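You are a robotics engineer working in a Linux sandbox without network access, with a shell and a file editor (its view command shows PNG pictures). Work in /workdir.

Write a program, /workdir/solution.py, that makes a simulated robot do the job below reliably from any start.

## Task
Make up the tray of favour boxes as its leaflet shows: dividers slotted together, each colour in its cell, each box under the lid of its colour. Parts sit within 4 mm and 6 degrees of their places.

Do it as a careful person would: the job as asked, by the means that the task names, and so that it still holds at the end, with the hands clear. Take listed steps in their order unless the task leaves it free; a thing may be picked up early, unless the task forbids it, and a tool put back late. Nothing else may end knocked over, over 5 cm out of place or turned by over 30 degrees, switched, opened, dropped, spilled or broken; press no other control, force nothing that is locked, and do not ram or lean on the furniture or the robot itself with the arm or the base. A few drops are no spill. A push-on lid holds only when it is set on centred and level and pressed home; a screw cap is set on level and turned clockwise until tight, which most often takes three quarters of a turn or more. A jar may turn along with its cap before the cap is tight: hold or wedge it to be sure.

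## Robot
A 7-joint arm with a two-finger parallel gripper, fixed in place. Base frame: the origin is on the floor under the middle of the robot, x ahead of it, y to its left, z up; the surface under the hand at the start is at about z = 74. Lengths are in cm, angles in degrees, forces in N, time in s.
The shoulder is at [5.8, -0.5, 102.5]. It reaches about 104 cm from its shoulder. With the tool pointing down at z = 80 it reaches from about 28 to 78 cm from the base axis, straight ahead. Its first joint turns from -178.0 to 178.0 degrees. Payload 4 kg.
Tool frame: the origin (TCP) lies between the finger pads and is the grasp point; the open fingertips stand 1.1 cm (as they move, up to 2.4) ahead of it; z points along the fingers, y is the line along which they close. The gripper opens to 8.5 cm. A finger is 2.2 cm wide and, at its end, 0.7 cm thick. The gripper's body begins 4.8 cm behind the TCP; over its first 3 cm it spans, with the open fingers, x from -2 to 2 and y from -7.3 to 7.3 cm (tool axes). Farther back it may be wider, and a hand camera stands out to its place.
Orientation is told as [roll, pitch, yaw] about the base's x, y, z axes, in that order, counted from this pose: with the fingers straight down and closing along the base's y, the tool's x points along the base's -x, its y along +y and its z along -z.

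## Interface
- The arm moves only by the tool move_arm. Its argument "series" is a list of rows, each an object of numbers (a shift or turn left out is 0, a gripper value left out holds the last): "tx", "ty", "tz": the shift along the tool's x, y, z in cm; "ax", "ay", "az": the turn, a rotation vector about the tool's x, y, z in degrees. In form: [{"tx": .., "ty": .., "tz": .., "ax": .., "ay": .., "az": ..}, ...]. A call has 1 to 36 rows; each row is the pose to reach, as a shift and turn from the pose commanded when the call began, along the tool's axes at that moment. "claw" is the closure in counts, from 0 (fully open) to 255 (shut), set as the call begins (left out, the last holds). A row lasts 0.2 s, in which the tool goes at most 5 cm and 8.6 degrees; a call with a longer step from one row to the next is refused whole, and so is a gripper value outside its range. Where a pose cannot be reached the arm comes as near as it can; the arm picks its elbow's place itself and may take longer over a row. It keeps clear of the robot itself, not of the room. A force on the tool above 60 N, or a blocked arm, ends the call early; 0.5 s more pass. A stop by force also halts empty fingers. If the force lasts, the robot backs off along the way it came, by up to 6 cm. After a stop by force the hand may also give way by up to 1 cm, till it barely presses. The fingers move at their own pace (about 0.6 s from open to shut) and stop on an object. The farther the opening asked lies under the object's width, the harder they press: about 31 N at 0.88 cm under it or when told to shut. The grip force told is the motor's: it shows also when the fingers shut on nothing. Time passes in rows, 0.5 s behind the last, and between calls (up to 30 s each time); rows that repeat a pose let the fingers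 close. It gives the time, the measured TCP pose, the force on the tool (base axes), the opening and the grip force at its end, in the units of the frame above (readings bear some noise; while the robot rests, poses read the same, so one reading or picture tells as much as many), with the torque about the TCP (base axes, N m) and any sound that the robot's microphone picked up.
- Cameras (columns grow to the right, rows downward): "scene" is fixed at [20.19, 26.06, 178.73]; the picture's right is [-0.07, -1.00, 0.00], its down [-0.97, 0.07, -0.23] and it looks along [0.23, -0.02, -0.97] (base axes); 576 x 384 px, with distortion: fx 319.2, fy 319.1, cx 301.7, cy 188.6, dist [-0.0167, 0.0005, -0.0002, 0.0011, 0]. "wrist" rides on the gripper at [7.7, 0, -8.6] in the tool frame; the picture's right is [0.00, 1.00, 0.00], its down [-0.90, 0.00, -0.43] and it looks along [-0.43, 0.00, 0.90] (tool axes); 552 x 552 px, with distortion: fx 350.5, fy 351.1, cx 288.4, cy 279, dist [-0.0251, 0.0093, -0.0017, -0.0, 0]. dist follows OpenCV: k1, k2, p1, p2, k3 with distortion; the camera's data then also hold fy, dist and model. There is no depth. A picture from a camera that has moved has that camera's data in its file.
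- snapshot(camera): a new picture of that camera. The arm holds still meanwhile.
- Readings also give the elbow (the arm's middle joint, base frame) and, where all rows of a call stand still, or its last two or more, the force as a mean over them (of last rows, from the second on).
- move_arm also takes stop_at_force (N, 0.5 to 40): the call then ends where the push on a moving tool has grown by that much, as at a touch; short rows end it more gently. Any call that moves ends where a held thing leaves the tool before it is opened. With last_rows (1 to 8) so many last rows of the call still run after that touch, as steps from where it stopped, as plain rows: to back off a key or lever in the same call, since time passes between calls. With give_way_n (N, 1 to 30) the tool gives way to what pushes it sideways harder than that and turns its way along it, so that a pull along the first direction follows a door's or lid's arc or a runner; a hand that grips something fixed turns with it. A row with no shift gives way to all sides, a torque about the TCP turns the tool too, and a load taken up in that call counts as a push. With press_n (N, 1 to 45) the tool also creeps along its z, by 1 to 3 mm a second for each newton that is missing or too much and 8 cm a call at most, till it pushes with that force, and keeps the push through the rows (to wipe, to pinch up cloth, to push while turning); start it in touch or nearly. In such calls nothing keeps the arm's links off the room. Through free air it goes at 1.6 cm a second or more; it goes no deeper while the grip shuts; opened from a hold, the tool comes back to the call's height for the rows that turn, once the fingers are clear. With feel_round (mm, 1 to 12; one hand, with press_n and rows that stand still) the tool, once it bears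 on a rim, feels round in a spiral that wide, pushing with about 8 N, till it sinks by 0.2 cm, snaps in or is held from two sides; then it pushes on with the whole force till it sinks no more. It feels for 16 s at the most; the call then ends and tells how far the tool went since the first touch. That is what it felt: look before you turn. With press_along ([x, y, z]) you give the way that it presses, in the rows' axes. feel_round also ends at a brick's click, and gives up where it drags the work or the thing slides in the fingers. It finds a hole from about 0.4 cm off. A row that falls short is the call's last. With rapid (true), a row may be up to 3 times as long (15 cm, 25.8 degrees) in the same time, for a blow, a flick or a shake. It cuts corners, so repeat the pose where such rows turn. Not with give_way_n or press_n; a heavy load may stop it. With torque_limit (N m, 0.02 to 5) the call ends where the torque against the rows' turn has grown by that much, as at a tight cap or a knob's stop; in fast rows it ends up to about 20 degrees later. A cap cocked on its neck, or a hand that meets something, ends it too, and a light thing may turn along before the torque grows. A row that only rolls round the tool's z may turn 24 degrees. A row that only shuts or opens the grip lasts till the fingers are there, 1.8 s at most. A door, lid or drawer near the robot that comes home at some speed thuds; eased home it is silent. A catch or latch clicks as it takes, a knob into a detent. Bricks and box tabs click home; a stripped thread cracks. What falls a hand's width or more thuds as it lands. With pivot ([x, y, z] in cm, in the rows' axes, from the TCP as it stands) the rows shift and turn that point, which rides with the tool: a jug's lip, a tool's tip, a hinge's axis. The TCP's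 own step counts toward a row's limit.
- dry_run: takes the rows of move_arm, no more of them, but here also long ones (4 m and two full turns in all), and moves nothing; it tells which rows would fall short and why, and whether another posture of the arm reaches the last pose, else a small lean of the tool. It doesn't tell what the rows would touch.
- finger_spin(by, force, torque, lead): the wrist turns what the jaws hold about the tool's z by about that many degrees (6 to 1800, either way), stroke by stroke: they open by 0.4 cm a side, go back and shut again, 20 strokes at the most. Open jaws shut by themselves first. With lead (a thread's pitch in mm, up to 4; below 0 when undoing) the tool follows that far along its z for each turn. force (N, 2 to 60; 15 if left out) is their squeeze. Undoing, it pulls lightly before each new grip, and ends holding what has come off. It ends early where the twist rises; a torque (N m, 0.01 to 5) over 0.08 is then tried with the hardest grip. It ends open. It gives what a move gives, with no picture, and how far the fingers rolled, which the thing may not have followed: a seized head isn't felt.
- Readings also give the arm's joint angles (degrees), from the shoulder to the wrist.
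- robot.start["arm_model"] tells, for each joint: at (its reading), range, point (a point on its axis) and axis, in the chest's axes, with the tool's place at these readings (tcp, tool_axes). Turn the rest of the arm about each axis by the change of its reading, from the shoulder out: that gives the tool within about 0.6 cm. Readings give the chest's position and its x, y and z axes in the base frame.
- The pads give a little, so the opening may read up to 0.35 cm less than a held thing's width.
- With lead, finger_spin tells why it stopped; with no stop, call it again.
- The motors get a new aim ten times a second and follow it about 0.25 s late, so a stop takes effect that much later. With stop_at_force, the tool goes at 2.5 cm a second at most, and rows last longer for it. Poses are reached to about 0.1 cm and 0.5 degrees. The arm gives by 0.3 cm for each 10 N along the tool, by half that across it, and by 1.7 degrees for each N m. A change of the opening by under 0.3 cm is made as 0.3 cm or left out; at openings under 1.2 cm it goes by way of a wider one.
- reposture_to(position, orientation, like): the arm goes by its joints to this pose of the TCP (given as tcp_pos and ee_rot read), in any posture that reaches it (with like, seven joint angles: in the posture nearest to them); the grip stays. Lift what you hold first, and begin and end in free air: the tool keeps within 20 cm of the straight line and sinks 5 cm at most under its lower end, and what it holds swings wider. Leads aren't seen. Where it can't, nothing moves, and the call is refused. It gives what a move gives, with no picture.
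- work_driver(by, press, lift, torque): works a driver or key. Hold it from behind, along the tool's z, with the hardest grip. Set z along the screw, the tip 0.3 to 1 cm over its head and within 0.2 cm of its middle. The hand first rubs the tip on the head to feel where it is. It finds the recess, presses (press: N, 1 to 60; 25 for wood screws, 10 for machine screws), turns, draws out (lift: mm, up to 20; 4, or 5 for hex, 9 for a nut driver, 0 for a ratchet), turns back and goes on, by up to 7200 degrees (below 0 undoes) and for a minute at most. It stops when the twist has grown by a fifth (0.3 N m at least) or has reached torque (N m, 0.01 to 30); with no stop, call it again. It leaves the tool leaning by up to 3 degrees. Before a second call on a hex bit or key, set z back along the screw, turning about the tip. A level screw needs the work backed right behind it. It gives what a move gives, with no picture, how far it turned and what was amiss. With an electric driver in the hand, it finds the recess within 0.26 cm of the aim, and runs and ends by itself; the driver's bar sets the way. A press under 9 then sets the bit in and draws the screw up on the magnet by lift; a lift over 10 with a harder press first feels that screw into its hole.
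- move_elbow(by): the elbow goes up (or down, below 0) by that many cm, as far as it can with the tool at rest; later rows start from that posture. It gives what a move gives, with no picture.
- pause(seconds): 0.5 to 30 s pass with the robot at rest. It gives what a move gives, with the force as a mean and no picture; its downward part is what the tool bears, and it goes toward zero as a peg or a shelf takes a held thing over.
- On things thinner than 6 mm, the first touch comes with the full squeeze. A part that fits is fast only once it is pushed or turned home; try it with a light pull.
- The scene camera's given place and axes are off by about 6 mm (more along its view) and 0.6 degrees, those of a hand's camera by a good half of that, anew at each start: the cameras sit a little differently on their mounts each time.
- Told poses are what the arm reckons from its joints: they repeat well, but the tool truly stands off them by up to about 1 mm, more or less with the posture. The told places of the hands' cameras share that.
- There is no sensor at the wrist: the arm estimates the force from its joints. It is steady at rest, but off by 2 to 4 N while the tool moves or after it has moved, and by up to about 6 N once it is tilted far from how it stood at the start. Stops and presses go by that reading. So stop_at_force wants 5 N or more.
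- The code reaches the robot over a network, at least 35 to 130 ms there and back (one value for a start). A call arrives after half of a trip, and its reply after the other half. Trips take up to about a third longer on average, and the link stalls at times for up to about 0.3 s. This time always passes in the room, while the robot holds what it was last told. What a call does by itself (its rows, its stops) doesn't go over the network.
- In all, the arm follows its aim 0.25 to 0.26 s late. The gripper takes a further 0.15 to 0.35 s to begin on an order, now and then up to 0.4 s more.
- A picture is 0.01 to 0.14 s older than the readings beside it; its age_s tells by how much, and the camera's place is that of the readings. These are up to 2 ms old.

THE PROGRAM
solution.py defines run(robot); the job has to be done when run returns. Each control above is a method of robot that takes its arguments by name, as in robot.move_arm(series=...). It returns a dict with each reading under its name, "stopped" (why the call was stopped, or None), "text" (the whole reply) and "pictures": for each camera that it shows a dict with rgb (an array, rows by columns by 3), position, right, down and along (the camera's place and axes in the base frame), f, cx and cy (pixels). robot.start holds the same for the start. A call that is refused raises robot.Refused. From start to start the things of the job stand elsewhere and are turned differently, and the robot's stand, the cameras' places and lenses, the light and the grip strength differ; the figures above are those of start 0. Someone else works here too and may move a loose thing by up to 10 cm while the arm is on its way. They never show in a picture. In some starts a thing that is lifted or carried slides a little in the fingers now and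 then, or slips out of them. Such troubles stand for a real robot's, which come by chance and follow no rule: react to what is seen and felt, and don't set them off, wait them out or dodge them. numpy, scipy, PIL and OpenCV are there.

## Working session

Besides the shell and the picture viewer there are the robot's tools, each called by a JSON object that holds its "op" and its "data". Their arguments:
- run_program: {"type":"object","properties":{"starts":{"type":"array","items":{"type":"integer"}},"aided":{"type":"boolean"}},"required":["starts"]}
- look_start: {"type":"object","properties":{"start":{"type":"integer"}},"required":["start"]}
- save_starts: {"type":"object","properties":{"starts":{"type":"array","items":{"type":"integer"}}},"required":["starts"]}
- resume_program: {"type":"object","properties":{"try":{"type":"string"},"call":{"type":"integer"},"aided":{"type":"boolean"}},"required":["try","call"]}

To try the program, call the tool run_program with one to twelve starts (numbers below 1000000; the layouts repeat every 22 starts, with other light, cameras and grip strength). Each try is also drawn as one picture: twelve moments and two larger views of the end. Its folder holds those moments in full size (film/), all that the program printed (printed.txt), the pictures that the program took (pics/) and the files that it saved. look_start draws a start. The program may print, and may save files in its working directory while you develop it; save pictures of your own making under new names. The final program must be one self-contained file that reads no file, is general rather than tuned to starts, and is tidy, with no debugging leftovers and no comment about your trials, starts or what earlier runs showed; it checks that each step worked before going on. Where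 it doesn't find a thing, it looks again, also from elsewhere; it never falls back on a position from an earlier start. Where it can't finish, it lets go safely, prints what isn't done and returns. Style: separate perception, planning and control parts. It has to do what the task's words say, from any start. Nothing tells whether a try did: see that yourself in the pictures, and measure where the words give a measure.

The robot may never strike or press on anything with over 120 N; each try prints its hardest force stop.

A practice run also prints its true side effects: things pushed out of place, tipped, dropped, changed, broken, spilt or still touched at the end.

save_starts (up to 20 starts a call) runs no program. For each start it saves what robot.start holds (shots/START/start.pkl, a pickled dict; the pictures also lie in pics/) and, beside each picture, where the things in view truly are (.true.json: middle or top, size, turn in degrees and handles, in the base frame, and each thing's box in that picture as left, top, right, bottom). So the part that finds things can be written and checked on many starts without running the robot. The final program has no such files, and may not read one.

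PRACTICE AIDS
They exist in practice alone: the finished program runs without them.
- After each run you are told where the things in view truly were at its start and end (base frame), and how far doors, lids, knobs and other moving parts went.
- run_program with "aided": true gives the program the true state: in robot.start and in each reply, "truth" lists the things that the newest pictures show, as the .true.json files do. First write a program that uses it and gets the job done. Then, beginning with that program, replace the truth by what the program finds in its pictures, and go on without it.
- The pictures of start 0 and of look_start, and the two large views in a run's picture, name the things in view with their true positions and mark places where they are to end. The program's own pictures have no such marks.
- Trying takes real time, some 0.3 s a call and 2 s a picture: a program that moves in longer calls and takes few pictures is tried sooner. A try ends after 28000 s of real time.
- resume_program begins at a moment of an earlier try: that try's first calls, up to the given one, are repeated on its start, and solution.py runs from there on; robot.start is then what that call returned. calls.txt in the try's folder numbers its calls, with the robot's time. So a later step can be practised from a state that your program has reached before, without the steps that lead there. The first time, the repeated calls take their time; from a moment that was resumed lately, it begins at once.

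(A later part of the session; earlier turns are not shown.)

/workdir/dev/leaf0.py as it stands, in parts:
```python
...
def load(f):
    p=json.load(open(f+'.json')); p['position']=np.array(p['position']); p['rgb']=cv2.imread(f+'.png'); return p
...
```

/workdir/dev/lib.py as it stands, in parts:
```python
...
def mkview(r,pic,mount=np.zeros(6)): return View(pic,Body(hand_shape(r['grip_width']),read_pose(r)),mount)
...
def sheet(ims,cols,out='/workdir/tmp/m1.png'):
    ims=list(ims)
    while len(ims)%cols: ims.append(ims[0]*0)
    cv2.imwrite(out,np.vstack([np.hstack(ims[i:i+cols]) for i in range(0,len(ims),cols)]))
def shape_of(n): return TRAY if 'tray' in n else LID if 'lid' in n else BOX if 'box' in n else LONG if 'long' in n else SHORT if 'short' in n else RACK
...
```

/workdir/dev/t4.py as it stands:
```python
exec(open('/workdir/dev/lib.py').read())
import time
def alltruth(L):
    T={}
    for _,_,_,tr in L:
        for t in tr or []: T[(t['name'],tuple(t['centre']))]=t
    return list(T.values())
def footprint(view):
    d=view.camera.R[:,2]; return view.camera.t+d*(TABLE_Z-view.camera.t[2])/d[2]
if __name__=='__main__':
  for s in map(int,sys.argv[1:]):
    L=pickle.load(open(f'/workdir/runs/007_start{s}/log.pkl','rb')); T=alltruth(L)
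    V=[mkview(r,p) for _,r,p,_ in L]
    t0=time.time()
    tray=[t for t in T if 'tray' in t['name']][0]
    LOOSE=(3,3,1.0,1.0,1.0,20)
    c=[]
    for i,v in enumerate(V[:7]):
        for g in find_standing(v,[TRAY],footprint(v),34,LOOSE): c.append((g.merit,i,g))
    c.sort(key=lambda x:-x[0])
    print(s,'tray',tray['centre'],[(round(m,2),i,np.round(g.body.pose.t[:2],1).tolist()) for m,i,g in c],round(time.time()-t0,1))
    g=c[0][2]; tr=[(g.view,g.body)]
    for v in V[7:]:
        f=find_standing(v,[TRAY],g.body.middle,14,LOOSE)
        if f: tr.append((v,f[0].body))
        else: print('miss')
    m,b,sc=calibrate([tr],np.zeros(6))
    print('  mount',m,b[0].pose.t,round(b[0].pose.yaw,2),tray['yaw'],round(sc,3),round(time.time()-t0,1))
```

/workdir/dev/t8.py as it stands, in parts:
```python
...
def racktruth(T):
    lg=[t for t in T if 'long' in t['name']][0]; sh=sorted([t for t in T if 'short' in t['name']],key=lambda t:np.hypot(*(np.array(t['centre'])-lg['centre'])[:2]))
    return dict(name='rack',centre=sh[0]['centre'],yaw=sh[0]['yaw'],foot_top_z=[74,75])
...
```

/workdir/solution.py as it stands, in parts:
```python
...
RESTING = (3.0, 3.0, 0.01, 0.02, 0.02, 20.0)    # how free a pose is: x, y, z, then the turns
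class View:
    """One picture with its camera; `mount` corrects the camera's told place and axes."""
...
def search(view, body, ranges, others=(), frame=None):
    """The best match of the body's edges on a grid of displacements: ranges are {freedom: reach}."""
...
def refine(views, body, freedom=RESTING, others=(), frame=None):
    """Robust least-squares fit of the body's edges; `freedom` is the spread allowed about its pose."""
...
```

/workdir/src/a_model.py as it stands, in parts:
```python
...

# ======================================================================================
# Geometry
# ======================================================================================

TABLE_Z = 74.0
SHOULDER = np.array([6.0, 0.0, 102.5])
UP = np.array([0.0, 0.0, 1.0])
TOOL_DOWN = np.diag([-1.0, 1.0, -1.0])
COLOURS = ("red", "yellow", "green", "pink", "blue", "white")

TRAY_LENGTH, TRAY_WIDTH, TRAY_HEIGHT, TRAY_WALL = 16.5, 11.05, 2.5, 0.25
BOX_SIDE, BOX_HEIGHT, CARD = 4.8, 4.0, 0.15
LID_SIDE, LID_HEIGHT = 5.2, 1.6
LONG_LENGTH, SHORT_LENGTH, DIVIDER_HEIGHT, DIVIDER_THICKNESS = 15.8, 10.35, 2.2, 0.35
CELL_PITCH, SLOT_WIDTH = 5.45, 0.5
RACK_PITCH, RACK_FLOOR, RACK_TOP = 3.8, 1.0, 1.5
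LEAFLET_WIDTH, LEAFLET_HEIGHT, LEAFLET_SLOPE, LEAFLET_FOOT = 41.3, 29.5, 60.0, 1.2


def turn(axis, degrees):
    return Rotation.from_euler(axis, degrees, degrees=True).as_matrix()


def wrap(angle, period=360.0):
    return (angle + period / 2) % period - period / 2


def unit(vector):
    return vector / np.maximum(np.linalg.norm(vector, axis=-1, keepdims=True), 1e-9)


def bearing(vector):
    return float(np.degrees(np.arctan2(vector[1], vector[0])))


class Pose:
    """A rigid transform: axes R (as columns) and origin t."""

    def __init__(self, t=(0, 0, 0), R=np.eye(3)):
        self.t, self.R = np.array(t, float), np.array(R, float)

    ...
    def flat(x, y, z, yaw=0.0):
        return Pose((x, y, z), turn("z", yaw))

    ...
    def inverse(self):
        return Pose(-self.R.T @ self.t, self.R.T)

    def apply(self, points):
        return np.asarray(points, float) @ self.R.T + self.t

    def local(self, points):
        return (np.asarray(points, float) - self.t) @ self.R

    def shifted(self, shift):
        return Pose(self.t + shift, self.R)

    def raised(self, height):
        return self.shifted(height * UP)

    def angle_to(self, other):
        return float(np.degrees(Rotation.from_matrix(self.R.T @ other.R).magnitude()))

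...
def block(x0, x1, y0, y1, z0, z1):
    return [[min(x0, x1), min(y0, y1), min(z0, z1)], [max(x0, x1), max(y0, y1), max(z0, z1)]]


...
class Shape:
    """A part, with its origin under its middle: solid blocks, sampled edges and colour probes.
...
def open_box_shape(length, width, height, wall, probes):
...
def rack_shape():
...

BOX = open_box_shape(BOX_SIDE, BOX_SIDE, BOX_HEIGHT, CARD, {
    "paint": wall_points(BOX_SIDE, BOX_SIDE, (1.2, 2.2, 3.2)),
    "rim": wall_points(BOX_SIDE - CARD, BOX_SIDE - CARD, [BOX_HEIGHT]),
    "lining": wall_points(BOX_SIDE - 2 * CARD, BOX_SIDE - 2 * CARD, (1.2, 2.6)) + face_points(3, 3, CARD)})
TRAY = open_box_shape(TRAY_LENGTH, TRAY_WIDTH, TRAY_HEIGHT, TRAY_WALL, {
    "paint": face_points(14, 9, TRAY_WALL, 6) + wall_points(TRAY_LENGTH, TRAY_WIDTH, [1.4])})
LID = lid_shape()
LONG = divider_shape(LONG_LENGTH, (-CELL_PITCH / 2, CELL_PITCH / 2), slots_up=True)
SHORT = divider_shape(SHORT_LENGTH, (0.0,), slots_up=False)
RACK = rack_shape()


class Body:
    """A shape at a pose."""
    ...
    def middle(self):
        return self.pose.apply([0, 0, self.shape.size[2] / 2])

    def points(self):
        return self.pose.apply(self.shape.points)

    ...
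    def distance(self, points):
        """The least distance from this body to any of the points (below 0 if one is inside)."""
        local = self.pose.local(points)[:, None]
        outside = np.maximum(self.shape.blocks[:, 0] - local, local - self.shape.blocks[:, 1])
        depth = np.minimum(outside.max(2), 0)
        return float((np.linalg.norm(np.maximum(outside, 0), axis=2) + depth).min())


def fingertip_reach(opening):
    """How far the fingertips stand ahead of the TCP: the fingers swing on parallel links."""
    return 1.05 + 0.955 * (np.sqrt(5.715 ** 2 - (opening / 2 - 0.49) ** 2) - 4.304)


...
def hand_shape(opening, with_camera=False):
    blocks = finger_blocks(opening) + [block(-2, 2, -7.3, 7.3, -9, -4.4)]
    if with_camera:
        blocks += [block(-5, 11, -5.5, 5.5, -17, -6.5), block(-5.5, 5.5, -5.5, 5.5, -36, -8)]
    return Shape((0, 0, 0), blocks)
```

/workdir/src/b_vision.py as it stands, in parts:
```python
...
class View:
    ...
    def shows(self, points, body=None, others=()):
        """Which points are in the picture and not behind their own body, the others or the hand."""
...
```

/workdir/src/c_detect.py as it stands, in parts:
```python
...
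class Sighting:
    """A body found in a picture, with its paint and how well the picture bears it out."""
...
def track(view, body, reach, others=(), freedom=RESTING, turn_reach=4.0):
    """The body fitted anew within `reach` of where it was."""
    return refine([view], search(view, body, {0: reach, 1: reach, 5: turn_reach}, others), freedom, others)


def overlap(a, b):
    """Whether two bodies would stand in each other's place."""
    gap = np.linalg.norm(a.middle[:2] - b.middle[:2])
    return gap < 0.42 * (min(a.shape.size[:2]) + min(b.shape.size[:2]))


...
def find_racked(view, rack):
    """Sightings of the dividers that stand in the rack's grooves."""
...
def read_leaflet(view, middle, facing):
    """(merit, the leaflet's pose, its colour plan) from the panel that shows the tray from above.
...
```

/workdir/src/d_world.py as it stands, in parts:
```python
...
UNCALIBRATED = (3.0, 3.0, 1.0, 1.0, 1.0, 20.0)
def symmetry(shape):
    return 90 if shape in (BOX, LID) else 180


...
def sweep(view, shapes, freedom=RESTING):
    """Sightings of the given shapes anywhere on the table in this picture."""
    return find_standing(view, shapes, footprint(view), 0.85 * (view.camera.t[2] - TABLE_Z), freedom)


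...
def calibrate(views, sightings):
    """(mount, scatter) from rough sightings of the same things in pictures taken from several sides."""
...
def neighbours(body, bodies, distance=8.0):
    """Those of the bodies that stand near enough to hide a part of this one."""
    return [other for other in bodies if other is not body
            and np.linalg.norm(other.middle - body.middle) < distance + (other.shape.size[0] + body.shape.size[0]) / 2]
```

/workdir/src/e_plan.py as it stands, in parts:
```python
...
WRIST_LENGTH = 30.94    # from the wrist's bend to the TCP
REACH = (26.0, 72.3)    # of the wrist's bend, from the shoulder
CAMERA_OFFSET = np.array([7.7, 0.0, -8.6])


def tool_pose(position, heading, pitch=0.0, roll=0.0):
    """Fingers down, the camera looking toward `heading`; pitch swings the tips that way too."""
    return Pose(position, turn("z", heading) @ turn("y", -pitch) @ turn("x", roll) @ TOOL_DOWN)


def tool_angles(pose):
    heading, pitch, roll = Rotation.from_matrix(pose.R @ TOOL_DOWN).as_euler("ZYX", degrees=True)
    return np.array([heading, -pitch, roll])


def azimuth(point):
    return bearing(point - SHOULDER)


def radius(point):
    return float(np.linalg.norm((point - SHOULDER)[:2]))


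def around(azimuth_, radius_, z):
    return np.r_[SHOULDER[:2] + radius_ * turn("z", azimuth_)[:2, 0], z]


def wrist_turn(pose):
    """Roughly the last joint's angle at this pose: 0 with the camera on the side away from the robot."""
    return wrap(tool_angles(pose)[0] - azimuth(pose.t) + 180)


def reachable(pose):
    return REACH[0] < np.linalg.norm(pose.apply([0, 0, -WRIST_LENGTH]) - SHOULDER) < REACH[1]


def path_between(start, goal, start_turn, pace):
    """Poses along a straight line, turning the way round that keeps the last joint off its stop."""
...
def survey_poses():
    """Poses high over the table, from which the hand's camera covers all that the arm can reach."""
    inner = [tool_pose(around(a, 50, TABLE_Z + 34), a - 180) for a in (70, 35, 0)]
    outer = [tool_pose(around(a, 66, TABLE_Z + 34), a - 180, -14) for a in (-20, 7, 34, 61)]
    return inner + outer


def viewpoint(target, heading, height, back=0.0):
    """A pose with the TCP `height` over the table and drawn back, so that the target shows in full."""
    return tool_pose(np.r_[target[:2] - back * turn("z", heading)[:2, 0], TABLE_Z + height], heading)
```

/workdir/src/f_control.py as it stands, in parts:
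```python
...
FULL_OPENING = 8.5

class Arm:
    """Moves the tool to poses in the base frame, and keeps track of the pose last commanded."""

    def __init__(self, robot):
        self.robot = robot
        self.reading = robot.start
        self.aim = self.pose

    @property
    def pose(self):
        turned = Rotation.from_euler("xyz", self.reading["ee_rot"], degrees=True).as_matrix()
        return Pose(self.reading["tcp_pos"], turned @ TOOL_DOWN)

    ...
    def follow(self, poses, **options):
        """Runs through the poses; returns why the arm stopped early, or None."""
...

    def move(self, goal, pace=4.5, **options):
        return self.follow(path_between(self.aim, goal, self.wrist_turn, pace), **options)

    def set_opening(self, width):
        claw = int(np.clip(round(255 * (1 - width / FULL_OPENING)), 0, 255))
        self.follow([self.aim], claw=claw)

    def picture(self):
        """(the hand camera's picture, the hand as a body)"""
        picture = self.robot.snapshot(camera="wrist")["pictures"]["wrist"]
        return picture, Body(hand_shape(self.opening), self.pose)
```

```bash
cd /workdir; cat >> src/d_world.py <<'E'


def part_name(sighting):
    shape = sighting.body.shape
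    if shape in (BOX, LID):
        return f"{sighting.colour} {'box' if shape is BOX else 'lid'}"
    return "tray" if shape is TRAY else "rack"


def confirm(sighting, views, others):
    """(credit, body): how well all the pictures that show this place bear a sighting out."""
    merits = []
    for view in views:
        if view is sighting.view:
            merits.append(sighting.merit)
        elif view.shows(sighting.body.points()[::5], None, others).mean() > 0.8:
            again = Sighting(view, track(view, sighting.body, 0.25, others, turn_reach=2), others)
            merits.append(max(again.merit, 0) if again.colour == sighting.colour else 0.3 * again.support)
    return (sum(merits) + 0.2) / (len(merits) + 0.5)


class Table:
    """What is known of the things on the table, kept up to date from pictures."""

    def __init__(self):
        self.mount = np.zeros(6)
        self.parts = {}
        self.leaflet = None
        self.colour_plan = None
        self.ground = []

    def bodies(self, *but):
        return [body for name, body in self.parts.items() if name not in but]

    def screens(self, body, *but):
        """The bodies that may hide this one."""
        return neighbours(body, self.bodies(*but))

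    def take_in(self, views, shapes=(TRAY, RACK, BOX, LID), wanted=None):
        """Enters the wanted things that the pictures show standing on the table; returns their names."""
        screens = [self.leaflet] if self.leaflet else []
        sightings = []
        for sighting in sorted((s for view in views for s in sweep(view, shapes)), key=lambda s: -s.merit):
            name = part_name(sighting)
            repeated = any(name == part_name(s) and np.linalg.norm(s.body.middle - sighting.body.middle) < 0.5
                           for s in sightings)
            if not repeated and sighting.view.shows(sighting.body.middle[None], None, screens)[0]:
                sightings.append(sighting)
        rated = sorted(((confirm(s, views, screens), s) for s in sightings), key=lambda pair: -pair[0])
        found = {}
        for credit, sighting in rated:
            name = part_name(sighting)
            if name not in found and credit > 0.42 and not any(overlap(sighting.body, b) for b in found.values()):
                found[name] = sighting.body
                self.credit[name] = credit
        self.rest = [(round(c, 2), part_name(s)) for c, s in rated if found.get(part_name(s)) is not s.body]
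        found = {name: body for name, body in found.items() if wanted is None or name in wanted}
        self.parts.update(found)
        self.ground += [body.pose.t[:2] for body in found.values()]
        return set(found)
E
cat > dev/t10.py <<'E'
exec(open('/workdir/dev/t8.py').read().split("if __name__")[0])
for s in map(int,sys.argv[1:]):
    L=pickle.load(open(f'/workdir/runs/007_start{s}/log.pkl','rb')); T=alltruth(L); T.append(racktruth(T))
    m=pickle.load(open(f'/workdir/tmp/mount{s}.pkl','rb'))
    V=[mkview(r,p,m) for _,r,p,_ in L]
    t0=time.time(); W=Table(); W.credit={}; W.take_in(V); t1=time.time()
    bad=[n for n,b in W.parts.items() if not any(shape_of(t['name']) is b.shape and n.split()[0] in t['name'] and np.hypot(*(np.array(t['centre'][:2])-b.pose.t[:2]))<.5 for t in T)]
    print(s,len(W.parts),'bad',bad,'weak',sorted((round(float(c),2),n) for n,c in W.credit.items())[:3],'rest',[(float(a),b) for a,b in W.rest[:4]],round(t1-t0,1))
    rack=W.parts['rack']
    for i,v in enumerate(V):
        if v.shows(rack.points()).mean()>.9:
            D=find_racked(v,rack); print('    ',i,[('L' if d.body.shape is LONG else 'S',round(d.support,2),np.round(rack.pose.local(d.body.pose.t)[:2],2).tolist()) for d in D])
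    lg=np.array([t for t in T if 'long' in t['name']][0]['centre']); away=bearing(lg-rack.pose.t)
    for i in (4,5,6):
        t0=time.time(); me,po,pl=read_leaflet(V[i],rack.pose.t+12*turn('z',away)[:,0],away-90)
        if po: print('     leaflet',i,round(me,2),''.join(c[0] for c in pl),np.round((po.t-rack.pose.t)@turn('z',away-90),1),round(wrap(po.yaw-away+90)),round(time.time()-t0,1))
E
export OMP_NUM_THREADS=1; python dev/t10.py 1 2 3 4 5 6 > tmp/o1.txt & python dev/t10.py 7 8 9 10 11 > tmp/o2.txt; wait; cat tmp/o1.txt tmp/o2.txt
```

```text
1 14 bad [] weak [(0.55, 'green box'), (0.6, 'red box'), (0.6, 'yellow box')] rest [(0.6, 'white lid'), (0.55, 'pink lid'), (0.45, 'rack'), (0.45, 'white lid')] 20.1
     4 [('L', 0.99, [0.0, -3.78]), ('S', 1.0, [0.04, 0.01]), ('S', 0.95, [0.06, 3.81])]
     5 [('L', 0.98, [0.04, -3.8]), ('S', 0.98, [0.03, 0.01]), ('S', 0.98, [0.06, 3.79])]
     leaflet 4 0.9 rygpbw [ 3.  15.5  1.2] 0 2.0
2 14 bad [] weak [(0.58, 'yellow box'), (0.63, 'pink box'), (0.64, 'green box')] rest [(0.54, 'white box'), (0.47, 'white lid'), (0.33, 'white lid'), (0.2, 'white box')] 19.0
     4 [('L', 0.97, [0.06, -3.82]), ('S', 0.93, [-0.01, -0.01]), ('S', 0.98, [0.02, 3.77])]
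     5 [('L', 0.98, [-0.02, -3.81]), ('S', 1.0, [0.01, -0.01]), ('S', 0.98, [-0.01, 3.79])]
     leaflet 4 0.93 rygpbw [ 6.3 13.5  1.2] -12 1.8
3 14 bad [] weak [(0.58, 'pink box'), (0.59, 'blue box'), (0.66, 'green box')] rest [(0.53, 'blue lid'), (0.5, 'white box'), (0.49, 'tray'), (0.45, 'white lid')] 23.5
     1 [('L', 0.96, [-0.0, -3.78]), ('S', 0.97, [0.01, 0.01]), ('S', 0.97, [0.0, 3.81])]
     5 [('L', 0.95, [0.05, -3.81]), ('S', 0.99, [0.04, -0.02]), ('S', 0.95, [0.05, 3.78])]
     leaflet 5 0.97 rygpbw [-1.6  8.3  1.2] 6 1.9
4 14 bad [] weak [(0.57, 'pink box'), (0.61, 'green box'), (0.62, 'yellow box')] rest [(0.36, 'white box'), (0.35, 'white box'), (0.28, 'white box'), (0.24, 'white box')] 19.5
     5 [('L', 0.99, [-0.05, -3.81]), ('S', 1.0, [-0.04, -0.01]), ('S', 0.94, [0.16, 3.8])]
     leaflet 5 0.92 rygpbw [-7.6  9.3  1.2] -3 1.9
5 14 bad [] weak [(0.52, 'pink box'), (0.58, 'green box'), (0.6, 'yellow box')] rest [(0.6, 'rack'), (0.46, 'white box'), (0.41, 'white lid'), (0.29, 'white lid')] 17.5
     4 [('L', 0.96, [0.18, -3.84]), ('S', 0.98, [0.17, -0.03]), ('S', 0.97, [0.15, 3.76])]
     5 [('L', 0.96, [0.09, -3.8]), ('S', 0.94, [0.13, -0.01]), ('S', 0.91, [0.17, 3.79])]
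     7 [('S', 0.98, [0.1, 3.74])]
6 14 bad [] weak [(0.65, 'red box'), (0.67, 'blue box'), (0.68, 'green box')] rest [(0.67, 'tray'), (0.56, 'tray'), (0.44, 'white lid'), (0.34, 'white box')] 18.5
     5 [('L', 0.99, [-0.02, -3.81]), ('S', 0.99, [0.01, -0.01]), ('S', 0.96, [-0.01, 3.79])]
7 14 bad [] weak [(0.61, 'green box'), (0.62, 'yellow box'), (0.63, 'red box')] rest [(0.55, 'pink box'), (0.54, 'green lid'), (0.36, 'pink box'), (0.34, 'white lid')] 19.7
     5 [('L', 0.98, [-0.04, -3.76]), ('S', 0.95, [0.07, 0.03]), ('S', 0.97, [-0.04, 3.82])]
     6 [('S', 0.98, [0.01, 0.01]), ('S', 0.97, [0.04, 3.79])]
8 14 bad [] weak [(0.63, 'yellow box'), (0.67, 'green box'), (0.67, 'red box')] rest [(0.63, 'white lid'), (0.58, 'blue lid'), (0.51, 'tray'), (0.48, 'white lid')] 19.4
     4 [('S', 0.94, [-0.37, -3.8]), ('S', 0.96, [-0.05, -0.0]), ('S', 0.97, [-0.03, 3.79])]
     5 [('L', 0.99, [-0.13, -3.79]), ('S', 1.0, [-0.16, 0.0]), ('S', 1.0, [-0.09, 3.8])]
     7 [('S', 0.98, [-0.09, -0.03]), ('S', 0.94, [-0.09, 3.79])]
     leaflet 5 0.91 rygpbw [-15.5   6.2   1.2] 24 1.8
9 14 bad [] weak [(0.54, 'yellow box'), (0.58, 'pink box'), (0.65, 'blue box')] rest [(0.53, 'tray'), (0.53, 'blue lid'), (0.42, 'white box'), (0.37, 'white box')] 19.0
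     4 [('L', 0.98, [0.15, -3.85]), ('S', 0.96, [0.08, -0.05]), ('S', 0.96, [0.09, 3.75])]
     5 [('L', 0.99, [0.09, -3.82]), ('S', 1.0, [0.07, -0.03]), ('S', 0.9, [0.08, 3.76])]
     leaflet 5 0.9 rygpbw [-7.8 16.6  1.2] -18 1.8
10 14 bad [] weak [(0.5, 'pink box'), (0.61, 'red box'), (0.62, 'blue box')] rest [(0.62, 'white lid'), (0.53, 'tray'), (0.52, 'yellow lid'), (0.44, 'white lid')] 19.2
     4 [('S', 0.87, [-0.25, -3.78]), ('S', 0.93, [-0.06, 0.01]), ('S', 0.96, [-0.02, 3.8])]
     5 [('L', 1.0, [0.04, -3.81]), ('S', 1.0, [-0.01, -0.02]), ('S', 1.0, [0.03, 3.77])]
     leaflet 5 0.86 rygpbw [-6.3 12.8  1.2] -9 1.7
11 14 bad [] weak [(0.6, 'pink box'), (0.6, 'red box'), (0.71, 'green box')] rest [(0.62, 'white box'), (0.62, 'red lid'), (0.6, 'pink lid'), (0.52, 'white lid')] 19.1
     5 [('L', 0.99, [0.01, -3.78]), ('S', 0.97, [0.01, 0.02]), ('S', 0.95, [0.02, 3.82])]
     6 [('L', 0.97, [-0.0, -3.8]), ('S', 1.0, [0.02, -0.0]), ('S', 1.0, [0.01, 3.8])]
     leaflet 5 0.91 rygpbw [-4.6  8.9  1.2] 15 1.8
```

```bash
cd /workdir; python - <<'E'
exec(open('/workdir/dev/lib.py').read())
ims=[]
for s in (5,6,7):
    L=pickle.load(open(f'/workdir/runs/007_start{s}/log.pkl','rb'))
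    ims+=[cv2.resize(L[i][2]['rgb'][...,::-1],(420,420)) for i in (4,5,6)]
sheet(ims,3)
E
```

```text
(no output)
```

View /workdir/tmp/m1.png

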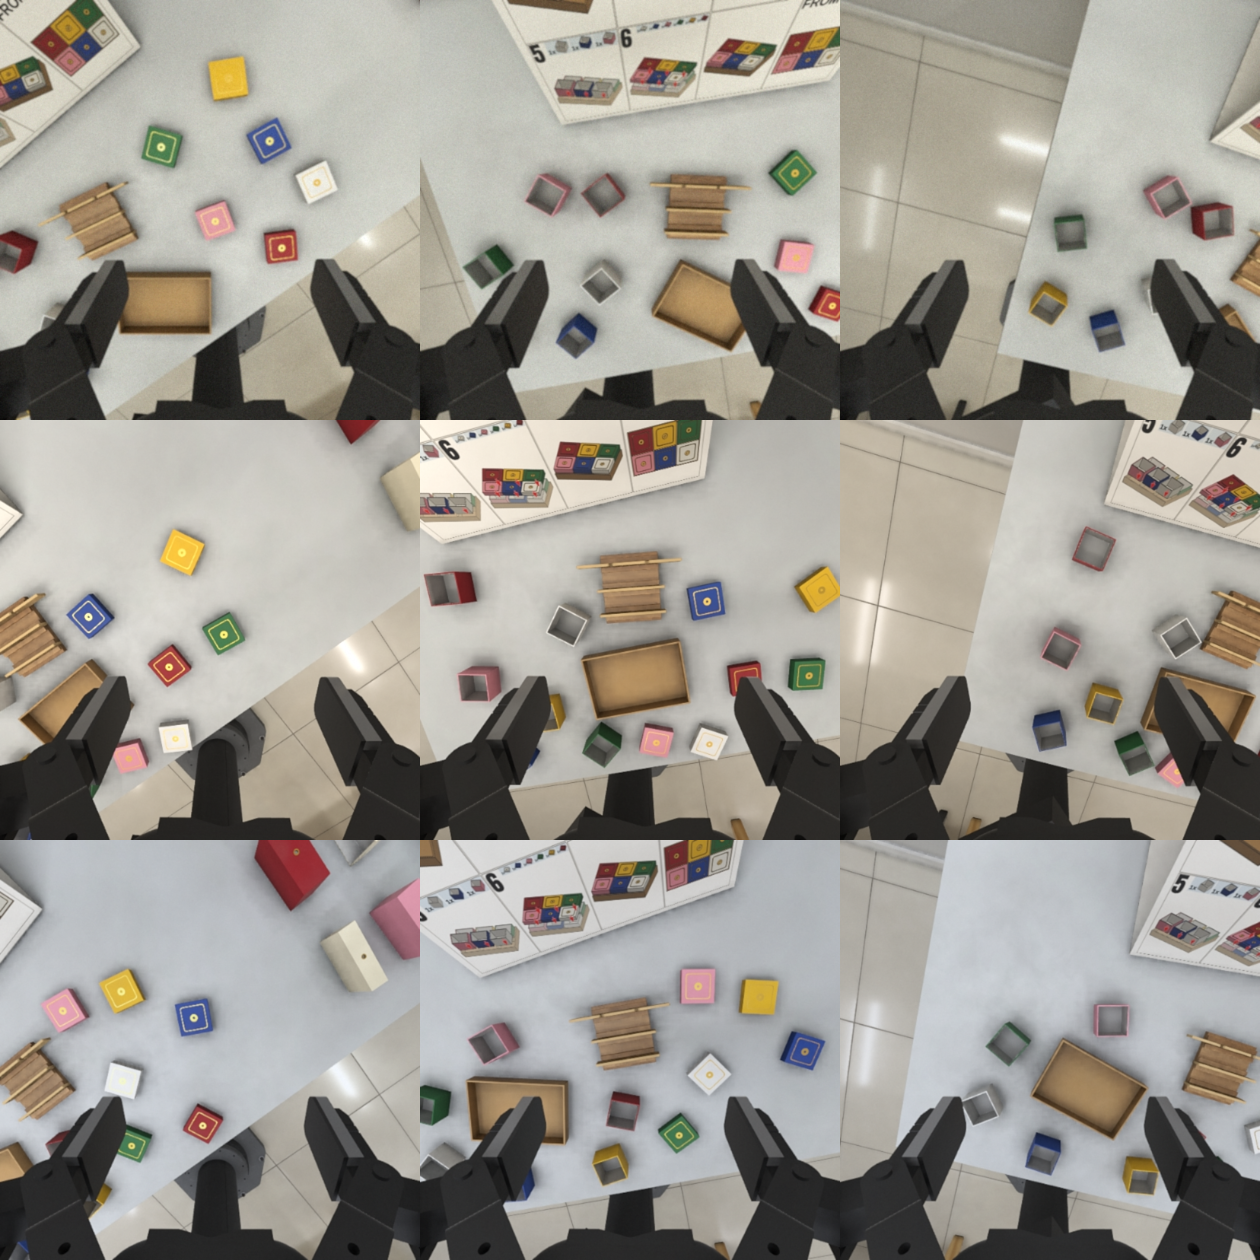

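```bash
cd /workdir; python - <<'E'
s=open('src/a_model.py').read()
s=s.replace('''RACK = rack_shape()
''','''RACK = rack_shape()
LEAFLET = leaflet_shape()
''')
s=s.replace('''BOX = open_box_shape(BOX_SIDE''','''def leaflet_shape():
    """The board, with its origin in the middle of its lower edge and y running up its slope."""
    x, low = LEAFLET_WIDTH / 2, -LEAFLET_FOOT
    lines = [((-x, y, 0), (x, y, 0)) for y in np.linspace(low, LEAFLET_HEIGHT, 20)]
    return Shape((LEAFLET_WIDTH, LEAFLET_HEIGHT, 0), [block(-x, x, low, LEAFLET_HEIGHT, -0.5, 0)], [(lines, 1.0)])


BOX = open_box_shape(BOX_SIDE''')
open('src/a_model.py','w').write(s)

s=open('src/d_world.py').read()
s=s.replace("                self.credit[name] = credit\n","")
s=s.replace("        self.rest = [(round(c, 2), part_name(s)) for c, s in rated if found.get(part_name(s)) is not s.body]\n","")
s=s.replace('"""(credit, body): how well all','"""How well all')
s+='''
    def take_in_dividers(self, view, wanted):
        """Enters the wanted dividers that stand in the rack; returns their names."""
        rack = self.parts["rack"]
        if view.shows(rack.points()).mean() < 0.7:
            return set()
        sightings = sorted(find_racked(view, rack), key=lambda s: np.linalg.norm(s.body.middle - SHOULDER))
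        found = {}
        for shape in (LONG, SHORT):
            names = [name for name in wanted if shape_of(name) is shape]
            bodies = [s.body for s in sightings if s.body.shape is shape]
            if len(bodies) == len(names):
                found.update(zip(names, bodies))
        self.parts.update(found)
        return set(found)

    def see(self, view, name, reach, held=(), freedom=RESTING):
        """Looks for a thing near its known place, and updates that; returns the sighting or None."""
        body = self.parts[name]
        others = self.screens(body, name) + list(held)
        sighting = Sighting(view, track(view, body, reach, others, freedom), others)
        note(name, sighting, body)
        if sighting.support < 0.6 or sighting.in_view < 0.25 or sighting.colour not in (None, paint_of(name)):
            return None
        self.parts[name] = sighting.body
        return sighting


def shape_of(name):
    return {"tray": TRAY, "rack": RACK, "box": BOX, "lid": LID}.get(name.split()[-1], LONG if "long" in name else SHORT)


def paint_of(name):
    return name.split()[0] if shape_of(name) in (BOX, LID) else "brown"


def see_in_hand(view, body):
    """A sighting of a held body: it may have slid along the pads, or turned between them."""
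    frame = Pose(view.hand.pose.apply([0, 0, 1.7]), view.hand.pose.R)
    freedom = (0.5, 0.1, 0.5, 0.4, 5.0, 0.4)
    sighting = Sighting(view, refine([view], search(view, body, {0: 0.25, 1: 0.15, 2: 0.1}, (), frame), freedom, (), frame))
    if sighting.support < 0.8:
        slid = search(view, body, {0: 1.2, 2: 0.9, 4: 14}, (), frame)
        slid = Sighting(view, refine([view], search(view, slid, {0: 0.1, 1: 0.15, 2: 0.1}, (), frame), freedom, (), frame))
        sighting = max(sighting, slid, key=lambda s: s.support)
    return sighting
'''
open('src/d_world.py','w').write(s)

s=open('src/e_plan.py').read()
s=s[:s.index('def viewpoint')]
s+='''def leaflet_poses(rack):
    """Poses from which the camera faces the leaflet, which stands beyond the rack."""
    turns = [azimuth(rack.middle) + extra for extra in (-8, -28, 12, 32)]
    return [tool_pose(around(a, 66, TABLE_Z + 34), a - 180, -35) for a in turns]


def calibration_poses(tray):
    """Poses round the tray: turning the camera about the tool shows how it truly sits."""
    return [tool_pose(np.r_[tray.middle[:2], TABLE_Z + height], azimuth(tray.middle) + extra)
            for extra, height in ((-315, 18), (-225, 11), (-135, 18), (-45, 11))]


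def clearance(pose, opening, obstacles):
    """The least distance between the hand at this pose and the obstacles."""
    hand = Body(hand_shape(opening, with_camera=True), pose)
    return min(hand.distance(obstacle.points()) for obstacle in obstacles)


def lowest_point(pose, opening, held=None):
    corners = [Body(hand_shape(opening), pose).corners()]
    if held:
        corners.append(Body(held.shape, pose @ held.pose).corners())
    return np.vstack(corners)[:, 2].min()


def aloft(pose, opening, held=None):
    """The pose, raised if need be till the hand and its load pass over all the parts."""
    return pose.raised(max(CRUISE_Z - lowest_point(pose, opening, held), 0))


def drawn_in(pose, limit):
    """The pose with an upright tool, no farther out than the limit."""
    return tool_pose(around(azimuth(pose.t), min(radius(pose.t), limit), pose.t[2]), tool_angles(pose)[0])


def route(start, goal, start_turn, opening, held, leaflet):
    """A path between two poses that are aloft: within reach, and clear of the leaflet."""
    best = (-np.inf, None)
    for limit in (None, 68, 60, 52, 44):
        stations = [aloft(drawn_in(pose, limit), opening, held) for pose in (start, goal)] if limit else []
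        path, turn_ = [start], start_turn
        for station in stations + [goal]:
            path += path_between(path[-1], station, turn_, PACE)
            turn_ = wrist_turn(station)
        rise = max(CRUISE_Z - 0.3 - lowest_point(pose, opening, held) for pose in path)
        if rise > 0:
            path = [pose.raised(rise) for pose in path] + [goal.raised(rise), goal]
        room = min([clearance(pose, opening, [leaflet]) for pose in path]) if leaflet else np.inf
        ends = min(clearance(pose, opening, [leaflet]) for pose in (start, goal)) if leaflet else np.inf
        merit = min(room, 2.5) - 10 * (not all(reachable(pose, 0.8) for pose in path[1:]))
        if merit >= min(ends - 0.2, 2.5):
            return path[1:]
        best = max(best, (merit, path[1:]), key=lambda pair: pair[0])
    return best[1]


class Grip:
    """A way to take a part: the tool's pose, the part's width in the jaws, and their opening before."""

    def __init__(self, body, spot, heading, depth, pitch=0.0, roll=0.0):
        self.width = body.shape.size[1]
        self.opening = self.width + 1.3
        self.leans = abs(pitch) > 0
        tip = body.pose.apply([spot, 0, body.shape.size[2] - depth])
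        self.pose = tool_pose(tip, heading, pitch, roll) @ Pose((0, 0, -fingertip_reach(self.width)))


def grip_options(body):
    """For each heading of the tool, the grips in order of preference: upright first, then leaning."""
    shape, yaw = body.shape, body.pose.yaw
    if shape in (LONG, SHORT):
        spot = 0.0 if shape is LONG else 1.8
        rolls = [0] + [s * r for r in range(2, 15, 2) for s in (-1, 1)]
        return [[Grip(body, spot * side, yaw + extra, 1.3, roll=roll) for roll in rolls]
                for extra, side in ((0, 1), (180, -1))]
    return [[Grip(body, 0, yaw + extra, TOP_GRIP[shape])]
            + [Grip(body, 0, yaw + extra, min(shape.size[2] - 0.3 - 1.1 * np.sin(np.radians(lean)), 1.8), -lean)
               for lean in range(6, 55, 3)] for extra in (0, 90, 180, 270)]


def choose_grip(body, obstacles):
    """The grip with the most room for the hand and the least lean, or None."""
    rated = []
    for options in grip_options(body):
        for grip in options:
            above = aloft(grip.pose, grip.opening, Body(body.shape, grip.pose.inverse() @ body.pose))
            if reachable(grip.pose) and reachable(above) and abs(wrist_turn(grip.pose)) < WRIST_LIMIT:
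                room = min(clearance(pose, grip.opening, obstacles) for pose in (grip.pose, above))
                lean = 180 - grip.pose.tilt
                if room > 0.1:
                    rated.append((min(room, 0.8) - 0.5 * grip.leans - 0.01 * lean
                                  - 0.001 * abs(wrist_turn(grip.pose)), grip))
                    break
    return max(rated, key=lambda pair: pair[0])[1] if rated else None


def free_spot(body, ground, obstacles):
    """The nearest pose, within upright reach and between known things, where the body has room."""
    hull = cv2.convexHull(np.float32(ground))
    points = np.vstack([obstacle.points() for obstacle in obstacles])[:, :2]
    rated = []
    for a, r in itertools.product(np.arange(-40, 100, 2.0), np.arange(40, 67, 2.0)):
        spot = around(a, r, TABLE_Z)
        inside = all(cv2.pointPolygonTest(cv2.convexHull(np.float32(o.points()[:, :2])), spot[:2], False) < 0
                     for o in obstacles if o.shape in (TRAY, RACK))
        if inside and cv2.pointPolygonTest(hull, spot[:2], False) > 0:
            room = np.linalg.norm(points - spot[:2], axis=1).min()
            rated.append((min(room, 7.0) - 0.03 * np.linalg.norm(spot - body.pose.t), spot))
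    spot = max(rated, key=lambda pair: pair[0])[1]
    return Pose.flat(*spot, body.pose.yaw + azimuth(spot) - azimuth(body.pose.t))


def tray_frame(tray):
    """The tray's floor, with y toward the back row, which is the one farther from the robot."""
    yaw = tray.pose.yaw
    return Pose.flat(*tray.pose.t[:2], TABLE_Z + TRAY_WALL, yaw)


def assembly_steps(colour_plan):
    """(name, place in the tray's frame) in the leaflet's order: dividers, back row, front row, lids."""
    steps = [("long divider", Pose()),
             ("first short divider", Pose.flat(-CELL_PITCH / 2, 0, 0, 90)),
             ("second short divider", Pose.flat(CELL_PITCH / 2, 0, 0, 90))]
    cells = [(colour_plan[k], Pose(((k % 3 - 1) * CELL_PITCH, (0.5 - k // 3) * CELL_PITCH, 0)))
             for k in (0, 1, 2, 3, 5, 4)]
    steps += [(f"{colour} box", cell) for colour, cell in cells]
    return steps + [(f"{colour} lid", cell.raised(LID_SEAT)) for colour, cell in cells]


def choose_release(held, place, opening, obstacles):
    """(the tool's pose, the height left to fall): as low as the fingers can go with the part over its place."""
    rated = []
    for extra in range(0, 360, symmetry(held.shape)):
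        pose = place @ Pose(R=turn("z", extra)) @ held.pose.inverse()
        if abs(wrist_turn(pose)) < WRIST_LIMIT and reachable(pose.raised(6)):
            fall = next((h for h in np.arange(0, 2.5, 0.05)
                         if min(clearance(pose.raised(h), o, obstacles) for o in (opening, opening + 0.6)) > 0.12), 2.5)
            rated.append((fall + 0.001 * abs(wrist_turn(pose)), extra, fall))
    _, extra, fall = min(rated)
    return Pose(R=turn("z", extra)), fall
'''
s=s.replace('''CAMERA_OFFSET = np.array([7.7, 0.0, -8.6])
''','''WRIST_LIMIT = 160.0
CRUISE_Z = TABLE_Z + 6.0
PACE = 4.0    # cm a row
TOP_GRIP = {BOX: 0.9, LID: 0.7}    # how far the fingertips reach down the part's sides
LID_SEAT = BOX_HEIGHT + CARD - LID_HEIGHT    # of a lid's lower edge, over its box's foot
''')
s=s.replace('''def reachable(pose):
    return REACH[0] < np.linalg.norm(pose.apply([0, 0, -WRIST_LENGTH]) - SHOULDER) < REACH[1]''','''def reachable(pose, allowance=0.0):
    return REACH[0] < np.linalg.norm(pose.apply([0, 0, -WRIST_LENGTH]) - SHOULDER) < REACH[1] + allowance''')
open('src/e_plan.py','w').write(s)

s=open('src/f_control.py').read()
s=s.replace('''    def move(self, goal, pace=4.5, **options):
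        return self.follow(path_between(self.aim, goal, self.wrist_turn, pace), **options)
''','''    def move(self, goal, pace=PACE, **options):
        return self.follow(path_between(self.aim, goal, self.wrist_turn, pace), **options)

    def settle(self, goal, tolerance=0.035, tries=4):
        """Moves to the goal and corrects by the readings; returns the aim that brought it nearest."""
        aim = goal
        for _ in range(tries):
            self.move(aim)
            error = (goal.t - self.pose.t) * [1, 1, 0]
            note('settle', error, self.pose.angle_to(goal))
            if np.linalg.norm(error) < tolerance:
                break
            aim = aim.shifted(0.6 * np.clip(error, -0.2, 0.2))
        return self.aim

    def lower(self, depth, step=0.2, force=5.0):
        """Goes straight down by that depth, or till it touches; returns how far it went."""
        start, top = self.aim, self.pose.t[2]
        count = int(np.ceil(depth / step))
        stopped = self.follow([start.raised(-depth * (k + 1) / count) for k in range(count)], stop_at_force=force)
        note('lower', round(depth, 2), round(top - self.pose.t[2], 2), stopped, self.reading['wrist_force'], self.pose.t - start.t)
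        return top - self.pose.t[2]
''')
open('src/f_control.py','w').write(s)

open('src/g_job.py','w').write('''

# ======================================================================================
# The job
# ======================================================================================

SQUEEZE = 0.3    # how far under a part's width the jaws are driven
DIVIDERS = ("long divider", "first short divider", "second short divider")
LOOSE_PARTS = tuple(f"{colour} {kind}" for kind in ("box", "lid") for colour in COLOURS)


class Setback(Exception):
    """A step did not work out; it may be tried again."""


class Job:
    def __init__(self, robot):
        self.arm = Arm(robot)
        self.table = Table()
        self.held = None    # the body in the fingers, in the tool's frame
        self.placed = []

    def look(self):
        return View(*self.arm.picture(), self.table.mount)

    def travel(self, goal, opening=None):
        """Rises clear of the parts, then goes to the goal (or to above it, if that is low)."""
        arm = self.arm
        start = aloft(arm.aim, arm.opening, self.held)
        if start.t[2] > arm.aim.t[2] + 0.3:
            arm.move(start, 2.0)
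        width = arm.opening if opening is None else opening
        path = route(arm.aim, aloft(goal, width, self.held), arm.wrist_turn, width, self.held, self.table.leaflet)
        stopped = arm.follow(path, **({} if opening is None else {"claw": claw_for(opening)}))
        if stopped:
            raise Setback(f"the arm stopped on its way ({stopped})")

    def look_from(self, pose):
        self.travel(pose)
        return self.look()

    def survey(self):
        """Finds everything on the table, reads the leaflet and calibrates the camera."""
        table = self.table
        self.travel(Pose((*self.arm.aim.t[:2], TABLE_Z + 34), self.arm.aim.R), FULL_OPENING)
        views = [self.look_from(pose) for pose in survey_poses()]
        rough = [sighting for view in views for sighting in sweep(view, (TRAY, BOX, LID), UNCALIBRATED)]
        tray = max((s for s in rough if s.body.shape is TRAY), key=lambda s: s.merit).body
        for pose in leaflet_poses(tray):
            view = self.look_from(pose)
            merit, board, plan = read_leaflet(view, around(azimuth(pose.t), 88, TABLE_Z), azimuth(pose.t) - 90)
            note('leaflet', merit, plan, board and board.t, board and board.yaw)
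            if merit > 0.7:
                table.leaflet, table.colour_plan = Body(LEAFLET, board), plan
                break
        self.travel(tool_pose(np.r_[tray.middle[:2], TABLE_Z + 34], azimuth(tray.middle) - 180))
        near = [self.look_from(pose) for pose in calibration_poses(tray)]
        rough += [sighting for view in near for sighting in sweep(view, (TRAY, BOX, LID), UNCALIBRATED)]
        views += near
        table.mount, scatter = calibrate(views, rough)
        found = table.take_in(views)
        for view in sorted(views, key=lambda v: -v.shows(table.parts["rack"].raised_points()).mean()):
            if len(table.take_in_dividers(view, DIVIDERS)) == 3:
                break
        tray = table.parts["tray"]
        if tray.pose.R[:2, 1] @ (tray.middle - SHOULDER)[:2] < 0:
            table.parts["tray"] = Body(TRAY, tray.pose @ Pose(R=turn("z", 180)))
        note('survey', table.mount, scatter, len(table.parts))

    def obstacles(self, *but):
        return self.table.bodies(*but) + [self.table.leaflet]

    def fetch(self, name):
        """Takes a part into the fingers and lifts it; returns the grip that was used."""
        arm, table = self.arm, self.table
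        grip = choose_grip(table.parts[name], self.obstacles(name))
        self.travel(grip.pose, grip.opening)
        view = self.look()
        if not table.see(view, name, 0.6):
            self.relocate(name)
            raise Setback(f"the {name} was not where it had been")
        body = table.parts[name]
        grip = choose_grip(body, self.obstacles(name))
        self.travel(grip.pose)
        above = grip.pose.raised(min(arm.aim.t[2] - grip.pose.t[2], 2.0))
        arm.settle(above, 0.08, 2)
        if arm.lower(above.t[2] - grip.pose.t[2], 0.4) < above.t[2] - grip.pose.t[2] - 0.25:
            raise Setback(f"the fingers met something beside the {name}")
        arm.set_opening(grip.width - SQUEEZE)
        note('gripped', name, arm.opening, arm.reading['gripper_force'])
        held = arm.pose.inverse() @ body.pose
        if body.shape in (LONG, SHORT):
            held = Pose(held.t * [1, 0, 1], turn("x", 180) @ turn("z", 180 * round(bearing(held.R[:, 0]) / 180)))
        self.held = Body(body.shape, held)
        arm.move(aloft(arm.aim, arm.opening, self.held), 1.5)
        return grip

    def relocate(self, name):
        """Looks for a part that has moved: round its old place, then all over the table."""
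        table = self.table
        old = table.parts[name].middle
        above = tool_pose(around(azimuth(old), min(radius(old) - 3, 66), TABLE_Z + 24), azimuth(old) - 180,
                          -max(0.0, 1.3 * (radius(old) - 66)))
        self.travel(above, FULL_OPENING)
        found = table.take_in([self.look()], (shape_of(name),), [name])
        if not found:
            found = table.take_in([self.look_from(pose) for pose in survey_poses()], (shape_of(name),), [name])
        note('relocated', name, found, old, table.parts[name].middle)

    def check_hold(self, name, view):
        """Measures the held part anew; returns it as a body in the base frame."""
        tool = view.hand.pose
        expected = Body(self.held.shape, tool @ self.held.pose)
        sighting = see_in_hand(view, expected)
        note('in hand', name, self.arm.opening, self.arm.reading['gripper_force'])
        note('in hand', sighting, expected)
        if sighting.support < 0.55:
            self.held = None
            raise Setback(f"the {name} has left the fingers")
        self.held = Body(self.held.shape, tool.inverse() @ sighting.body.pose)
        return sighting.body

    def place_of(self, name, place):
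        parts = self.table.parts
        if shape_of(name) is LID:
            return parts[name.replace("lid", "box")].pose.raised(LID_SEAT)
        return tray_frame(parts["tray"]) @ place

    def deliver(self, name, place):
        """Sets the held part into its place in the tray."""
        arm, table = self.arm, self.table
        shape = self.held.shape
        spin, fall = choose_release(self.held, self.place_of(name, place), arm.opening, self.obstacles(name))
        goal = self.place_of(name, place) @ spin @ self.held.pose.inverse()
        aside = 5.6 if shape in (BOX, LID) else 0.0
        view = self.look_from(goal @ Pose((-aside, 0, 0)))
        load = self.check_hold(name, view)
        del table.parts[name]
        reference = name.replace("lid", "box") if shape is LID else "tray"
        table.see(view, reference, 0.4, [load])
        target = self.place_of(name, place) @ spin
        goal = target @ self.held.pose.inverse()
        entry = {LONG: 2.25, SHORT: 2.25, BOX: 2.25, LID: LID_HEIGHT - CARD}[shape] + 0.3
        self.travel(goal)
        arm.settle(goal.raised(entry))
        went = arm.lower(entry - fall + (0.1 if fall == 0 else 0), 0.15)
        note('placed', name, fall, entry - went)
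        self.look()
        arm.set_opening(arm.opening + 0.9)
        self.held = None
        table.parts[name] = Body(shape, target)
        arm.move(arm.aim.raised(1.5), 1.0)
        view = self.look_from(goal.raised(3))
        table.see(view, name, 0.3, freedom=(1, 1, 1, 5, 5, 5))

    def bring_nearer(self, name):
        """Sets the held part down where the upright tool can take it again."""
        arm, table = self.arm, self.table
        spot = free_spot(table.parts[name], table.ground, self.obstacles(name))
        view = self.look_from(spot @ self.held.pose.inverse())
        self.check_hold(name, view)
        goal = spot @ self.held.pose.inverse()
        arm.move(goal.raised(1.0), 1.5)
        arm.lower(1.1)
        arm.set_opening(arm.opening + 1.3)
        table.parts[name] = Body(self.held.shape, spot)
        self.held = None
        arm.move(arm.aim.raised(2.5), 1.0)

    def install(self, name, place):
        for _ in range(6):
            try:
                if self.fetch(name).leans:
                    self.bring_nearer(name)
                    continue
                self.deliver(name, place)
                self.placed.append(name)
                return
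            except Setback as setback:
                print(setback)
''')
s=open('src/g_job.py').read()
s=s.replace('''        for view in sorted(views, key=lambda v: -v.shows(table.parts["rack"].raised_points()).mean()):''','''        rack = table.parts["rack"]
        for view in sorted(views, key=lambda v: -unit(rack.middle - v.camera.t) @ v.camera.R[:, 2]):''')
open('src/g_job.py','w').write(s)
s=open('src/f_control.py').read()
s=s.replace('''        claw = int(np.clip(round(255 * (1 - width / FULL_OPENING)), 0, 255))
        self.follow([self.aim], claw=claw)''','''        self.follow([self.aim], claw=claw_for(width))''')
s=s.replace('''class Arm:''','''def claw_for(opening):
    return int(np.clip(round(255 * (1 - opening / FULL_OPENING)), 0, 255))


class Arm:''')
open('src/f_control.py','w').write(s)
E
cat > dev/hooks.py <<'E'


# ---- dev hooks ----
import pickle, time, traceback
np.set_printoptions(precision=2, suppress=True, linewidth=200)
CALLS = []; NOTES = open('notes.txt', 'w'); BASE = 0
def note(*a):
    if len(a) == 3 and isinstance(a[1], Sighting):
        s, b = a[1], a[2]
        d = s.body.pose.t - b.pose.t
        rv = Rotation.from_matrix(s.body.pose.R @ b.pose.R.T).as_rotvec(degrees=True)
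        a = (a[0], f'sup {s.support:.2f} view {s.in_view:.2f} {s.colour} mis {s.misfit:.1f} at', s.body.pose.t, f'yaw {s.body.pose.yaw:.1f} d', d, 'r', rv)
    print(f'[{BASE + len(CALLS)}]', *[round(float(x), 2) if isinstance(x, (float, np.floating)) else x for x in a], file=NOTES, flush=True)
class Recorder:
    def __init__(self, robot):
        self._r = robot; self.start = robot.start; self.Refused = robot.Refused
    def __getattr__(self, name):
        def call(**k):
            r = getattr(self._r, name)(**k)
            CALLS.append((name, k, {a: b for a, b in r.items()}))
            if r.get('stopped'): note('STOP', name, r['stopped'])
            return r
        return call
def pack(job):
    t = job.table
    return dict(call=BASE + len(CALLS), mount=t.mount, parts={n: (b.pose.t, b.pose.R) for n, b in t.parts.items()}, plan=t.colour_plan, ground=list(t.ground),
                leaflet=t.leaflet and (t.leaflet.pose.t, t.leaflet.pose.R), placed=list(job.placed), aim=(job.arm.aim.t, job.arm.aim.R))
def unpack(job, s):
    t = job.table
    t.mount = s['mount']; t.parts = {n: Body(shape_of(n), Pose(*p)) for n, p in s['parts'].items()}; t.colour_plan = s['plan']; t.ground = s['ground']
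    t.leaflet = Body(LEAFLET, Pose(*s['leaflet'])); job.placed = s['placed']; job.arm.aim = Pose(*s['aim'])
E
cat > dev/main_job.py <<'E'
def run(robot):
    job = Job(Recorder(robot)); states = []
    try:
        job.survey()
        for name, place in assembly_steps(job.table.colour_plan):
            states.append(pack(job)); note('=====', name)
            job.install(name, place)
        states.append(pack(job))
        job.travel(job.arm.aim.raised(12)); job.look()
    except Exception:
        print(traceback.format_exc())
    pickle.dump((CALLS, states), open('log.pkl', 'wb'))
E
cat > dev/build.sh <<'E'
#!/bin/bash
cd /workdir; cat src/[a-z]_*.py dev/hooks.py ${1:-dev/main_job.py} > solution.py; python -m py_compile solution.py && wc -l solution.py
E
chmod +x dev/build.sh; dev/build.sh; sed -i '/^def shape_of/d; s/Body(shape_of(t\[.name.\])/Body(tshape(t["name"])/' dev/lib.py; cat >> dev/lib.py <<'E'
def tshape(n): return TRAY if 'tray' in n else LID if 'lid' in n else BOX if 'box' in n else LONG if 'long' in n else SHORT if 'short' in n else RACK
def note(*a): pass
E
```

```text
1399 solution.py
```

{"op": "run_program", "data": {"starts": [1], "aided": true}}

```text
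start 1: the program ran to its end; ended at 449 s after 350 calls; force stops 0; side effects: none; picture: runs/008_start1/film.png
truly, at the start (base frame, cm): brown favour tray middle [57.5, 14.5, 75.2], turned -90.0 degrees; long slotted divider middle [74.6, 18.7, 76.1], turned -88.0 degrees; short slotted divider middle [67.0, 18.5, 76.1], turned -88.0 degrees; short slotted divider middle [70.8, 18.6, 76.1], turned -88.0 degrees; red favour box middle [50.0, 50.5, 76.0], turned 147.0 degrees; red favour box lid middle [45.9, 24.7, 74.8], turned 36.0 degrees; yellow favour box middle [65.3, 30.3, 76.0], turned -175.0 degrees; yellow favour box lid middle [50.3, -5.8, 74.8], turned -28.0 degrees; green favour box middle [71.5, 42.5, 76.0], turned 99.0 degrees; green favour box lid middle [62.6, -15.0, 74.8], turned 127.0 degrees; pink favour box middle [48.5, 37.2, 76.0], turned 64.0 degrees; pink favour box lid middle [59.9, 0.0, 74.8], turned -123.0 degrees; blue favour box middle [44.0, 11.3, 76.0], turned -143.0 degrees; blue favour box lid middle [70.9, 4.9, 74.8], turned -120.0 degrees; white favour box middle [58.5, 42.9, 76.0], turned -124.0 degrees; white favour box lid middle [71.5, -22.5, 74.8], turned -59.0 degrees
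truly, at the end (base frame, cm): brown favour tray middle [57.2, 14.4, 75.2], turned -91.0 degrees; short slotted divider middle [57.3, 17.2, 75.4], turned 180.0 degrees; short slotted divider middle [57.2, 11.7, 75.4], turned 179.0 degrees; red favour box lid middle [60.0, 19.9, 77.7], turned -1.0 degrees; yellow favour box lid middle [60.0, 14.5, 77.7], turned -1.0 degrees; green favour box lid middle [59.9, 9.0, 77.7], turned 89.0 degrees; pink favour box lid middle [54.7, 19.9, 77.7], turned 179.0 degrees; blue favour box lid middle [54.6, 14.5, 77.7], turned -90.0 degrees; white favour box lid middle [54.5, 9.1, 77.7], turned -1.0 degrees; divider rack middle [70.8, 18.6, 74.7], turned -88.0 degrees; favour tray leaflet middle [96.1, 16.4, 87.3], turned -88.0 degrees
```

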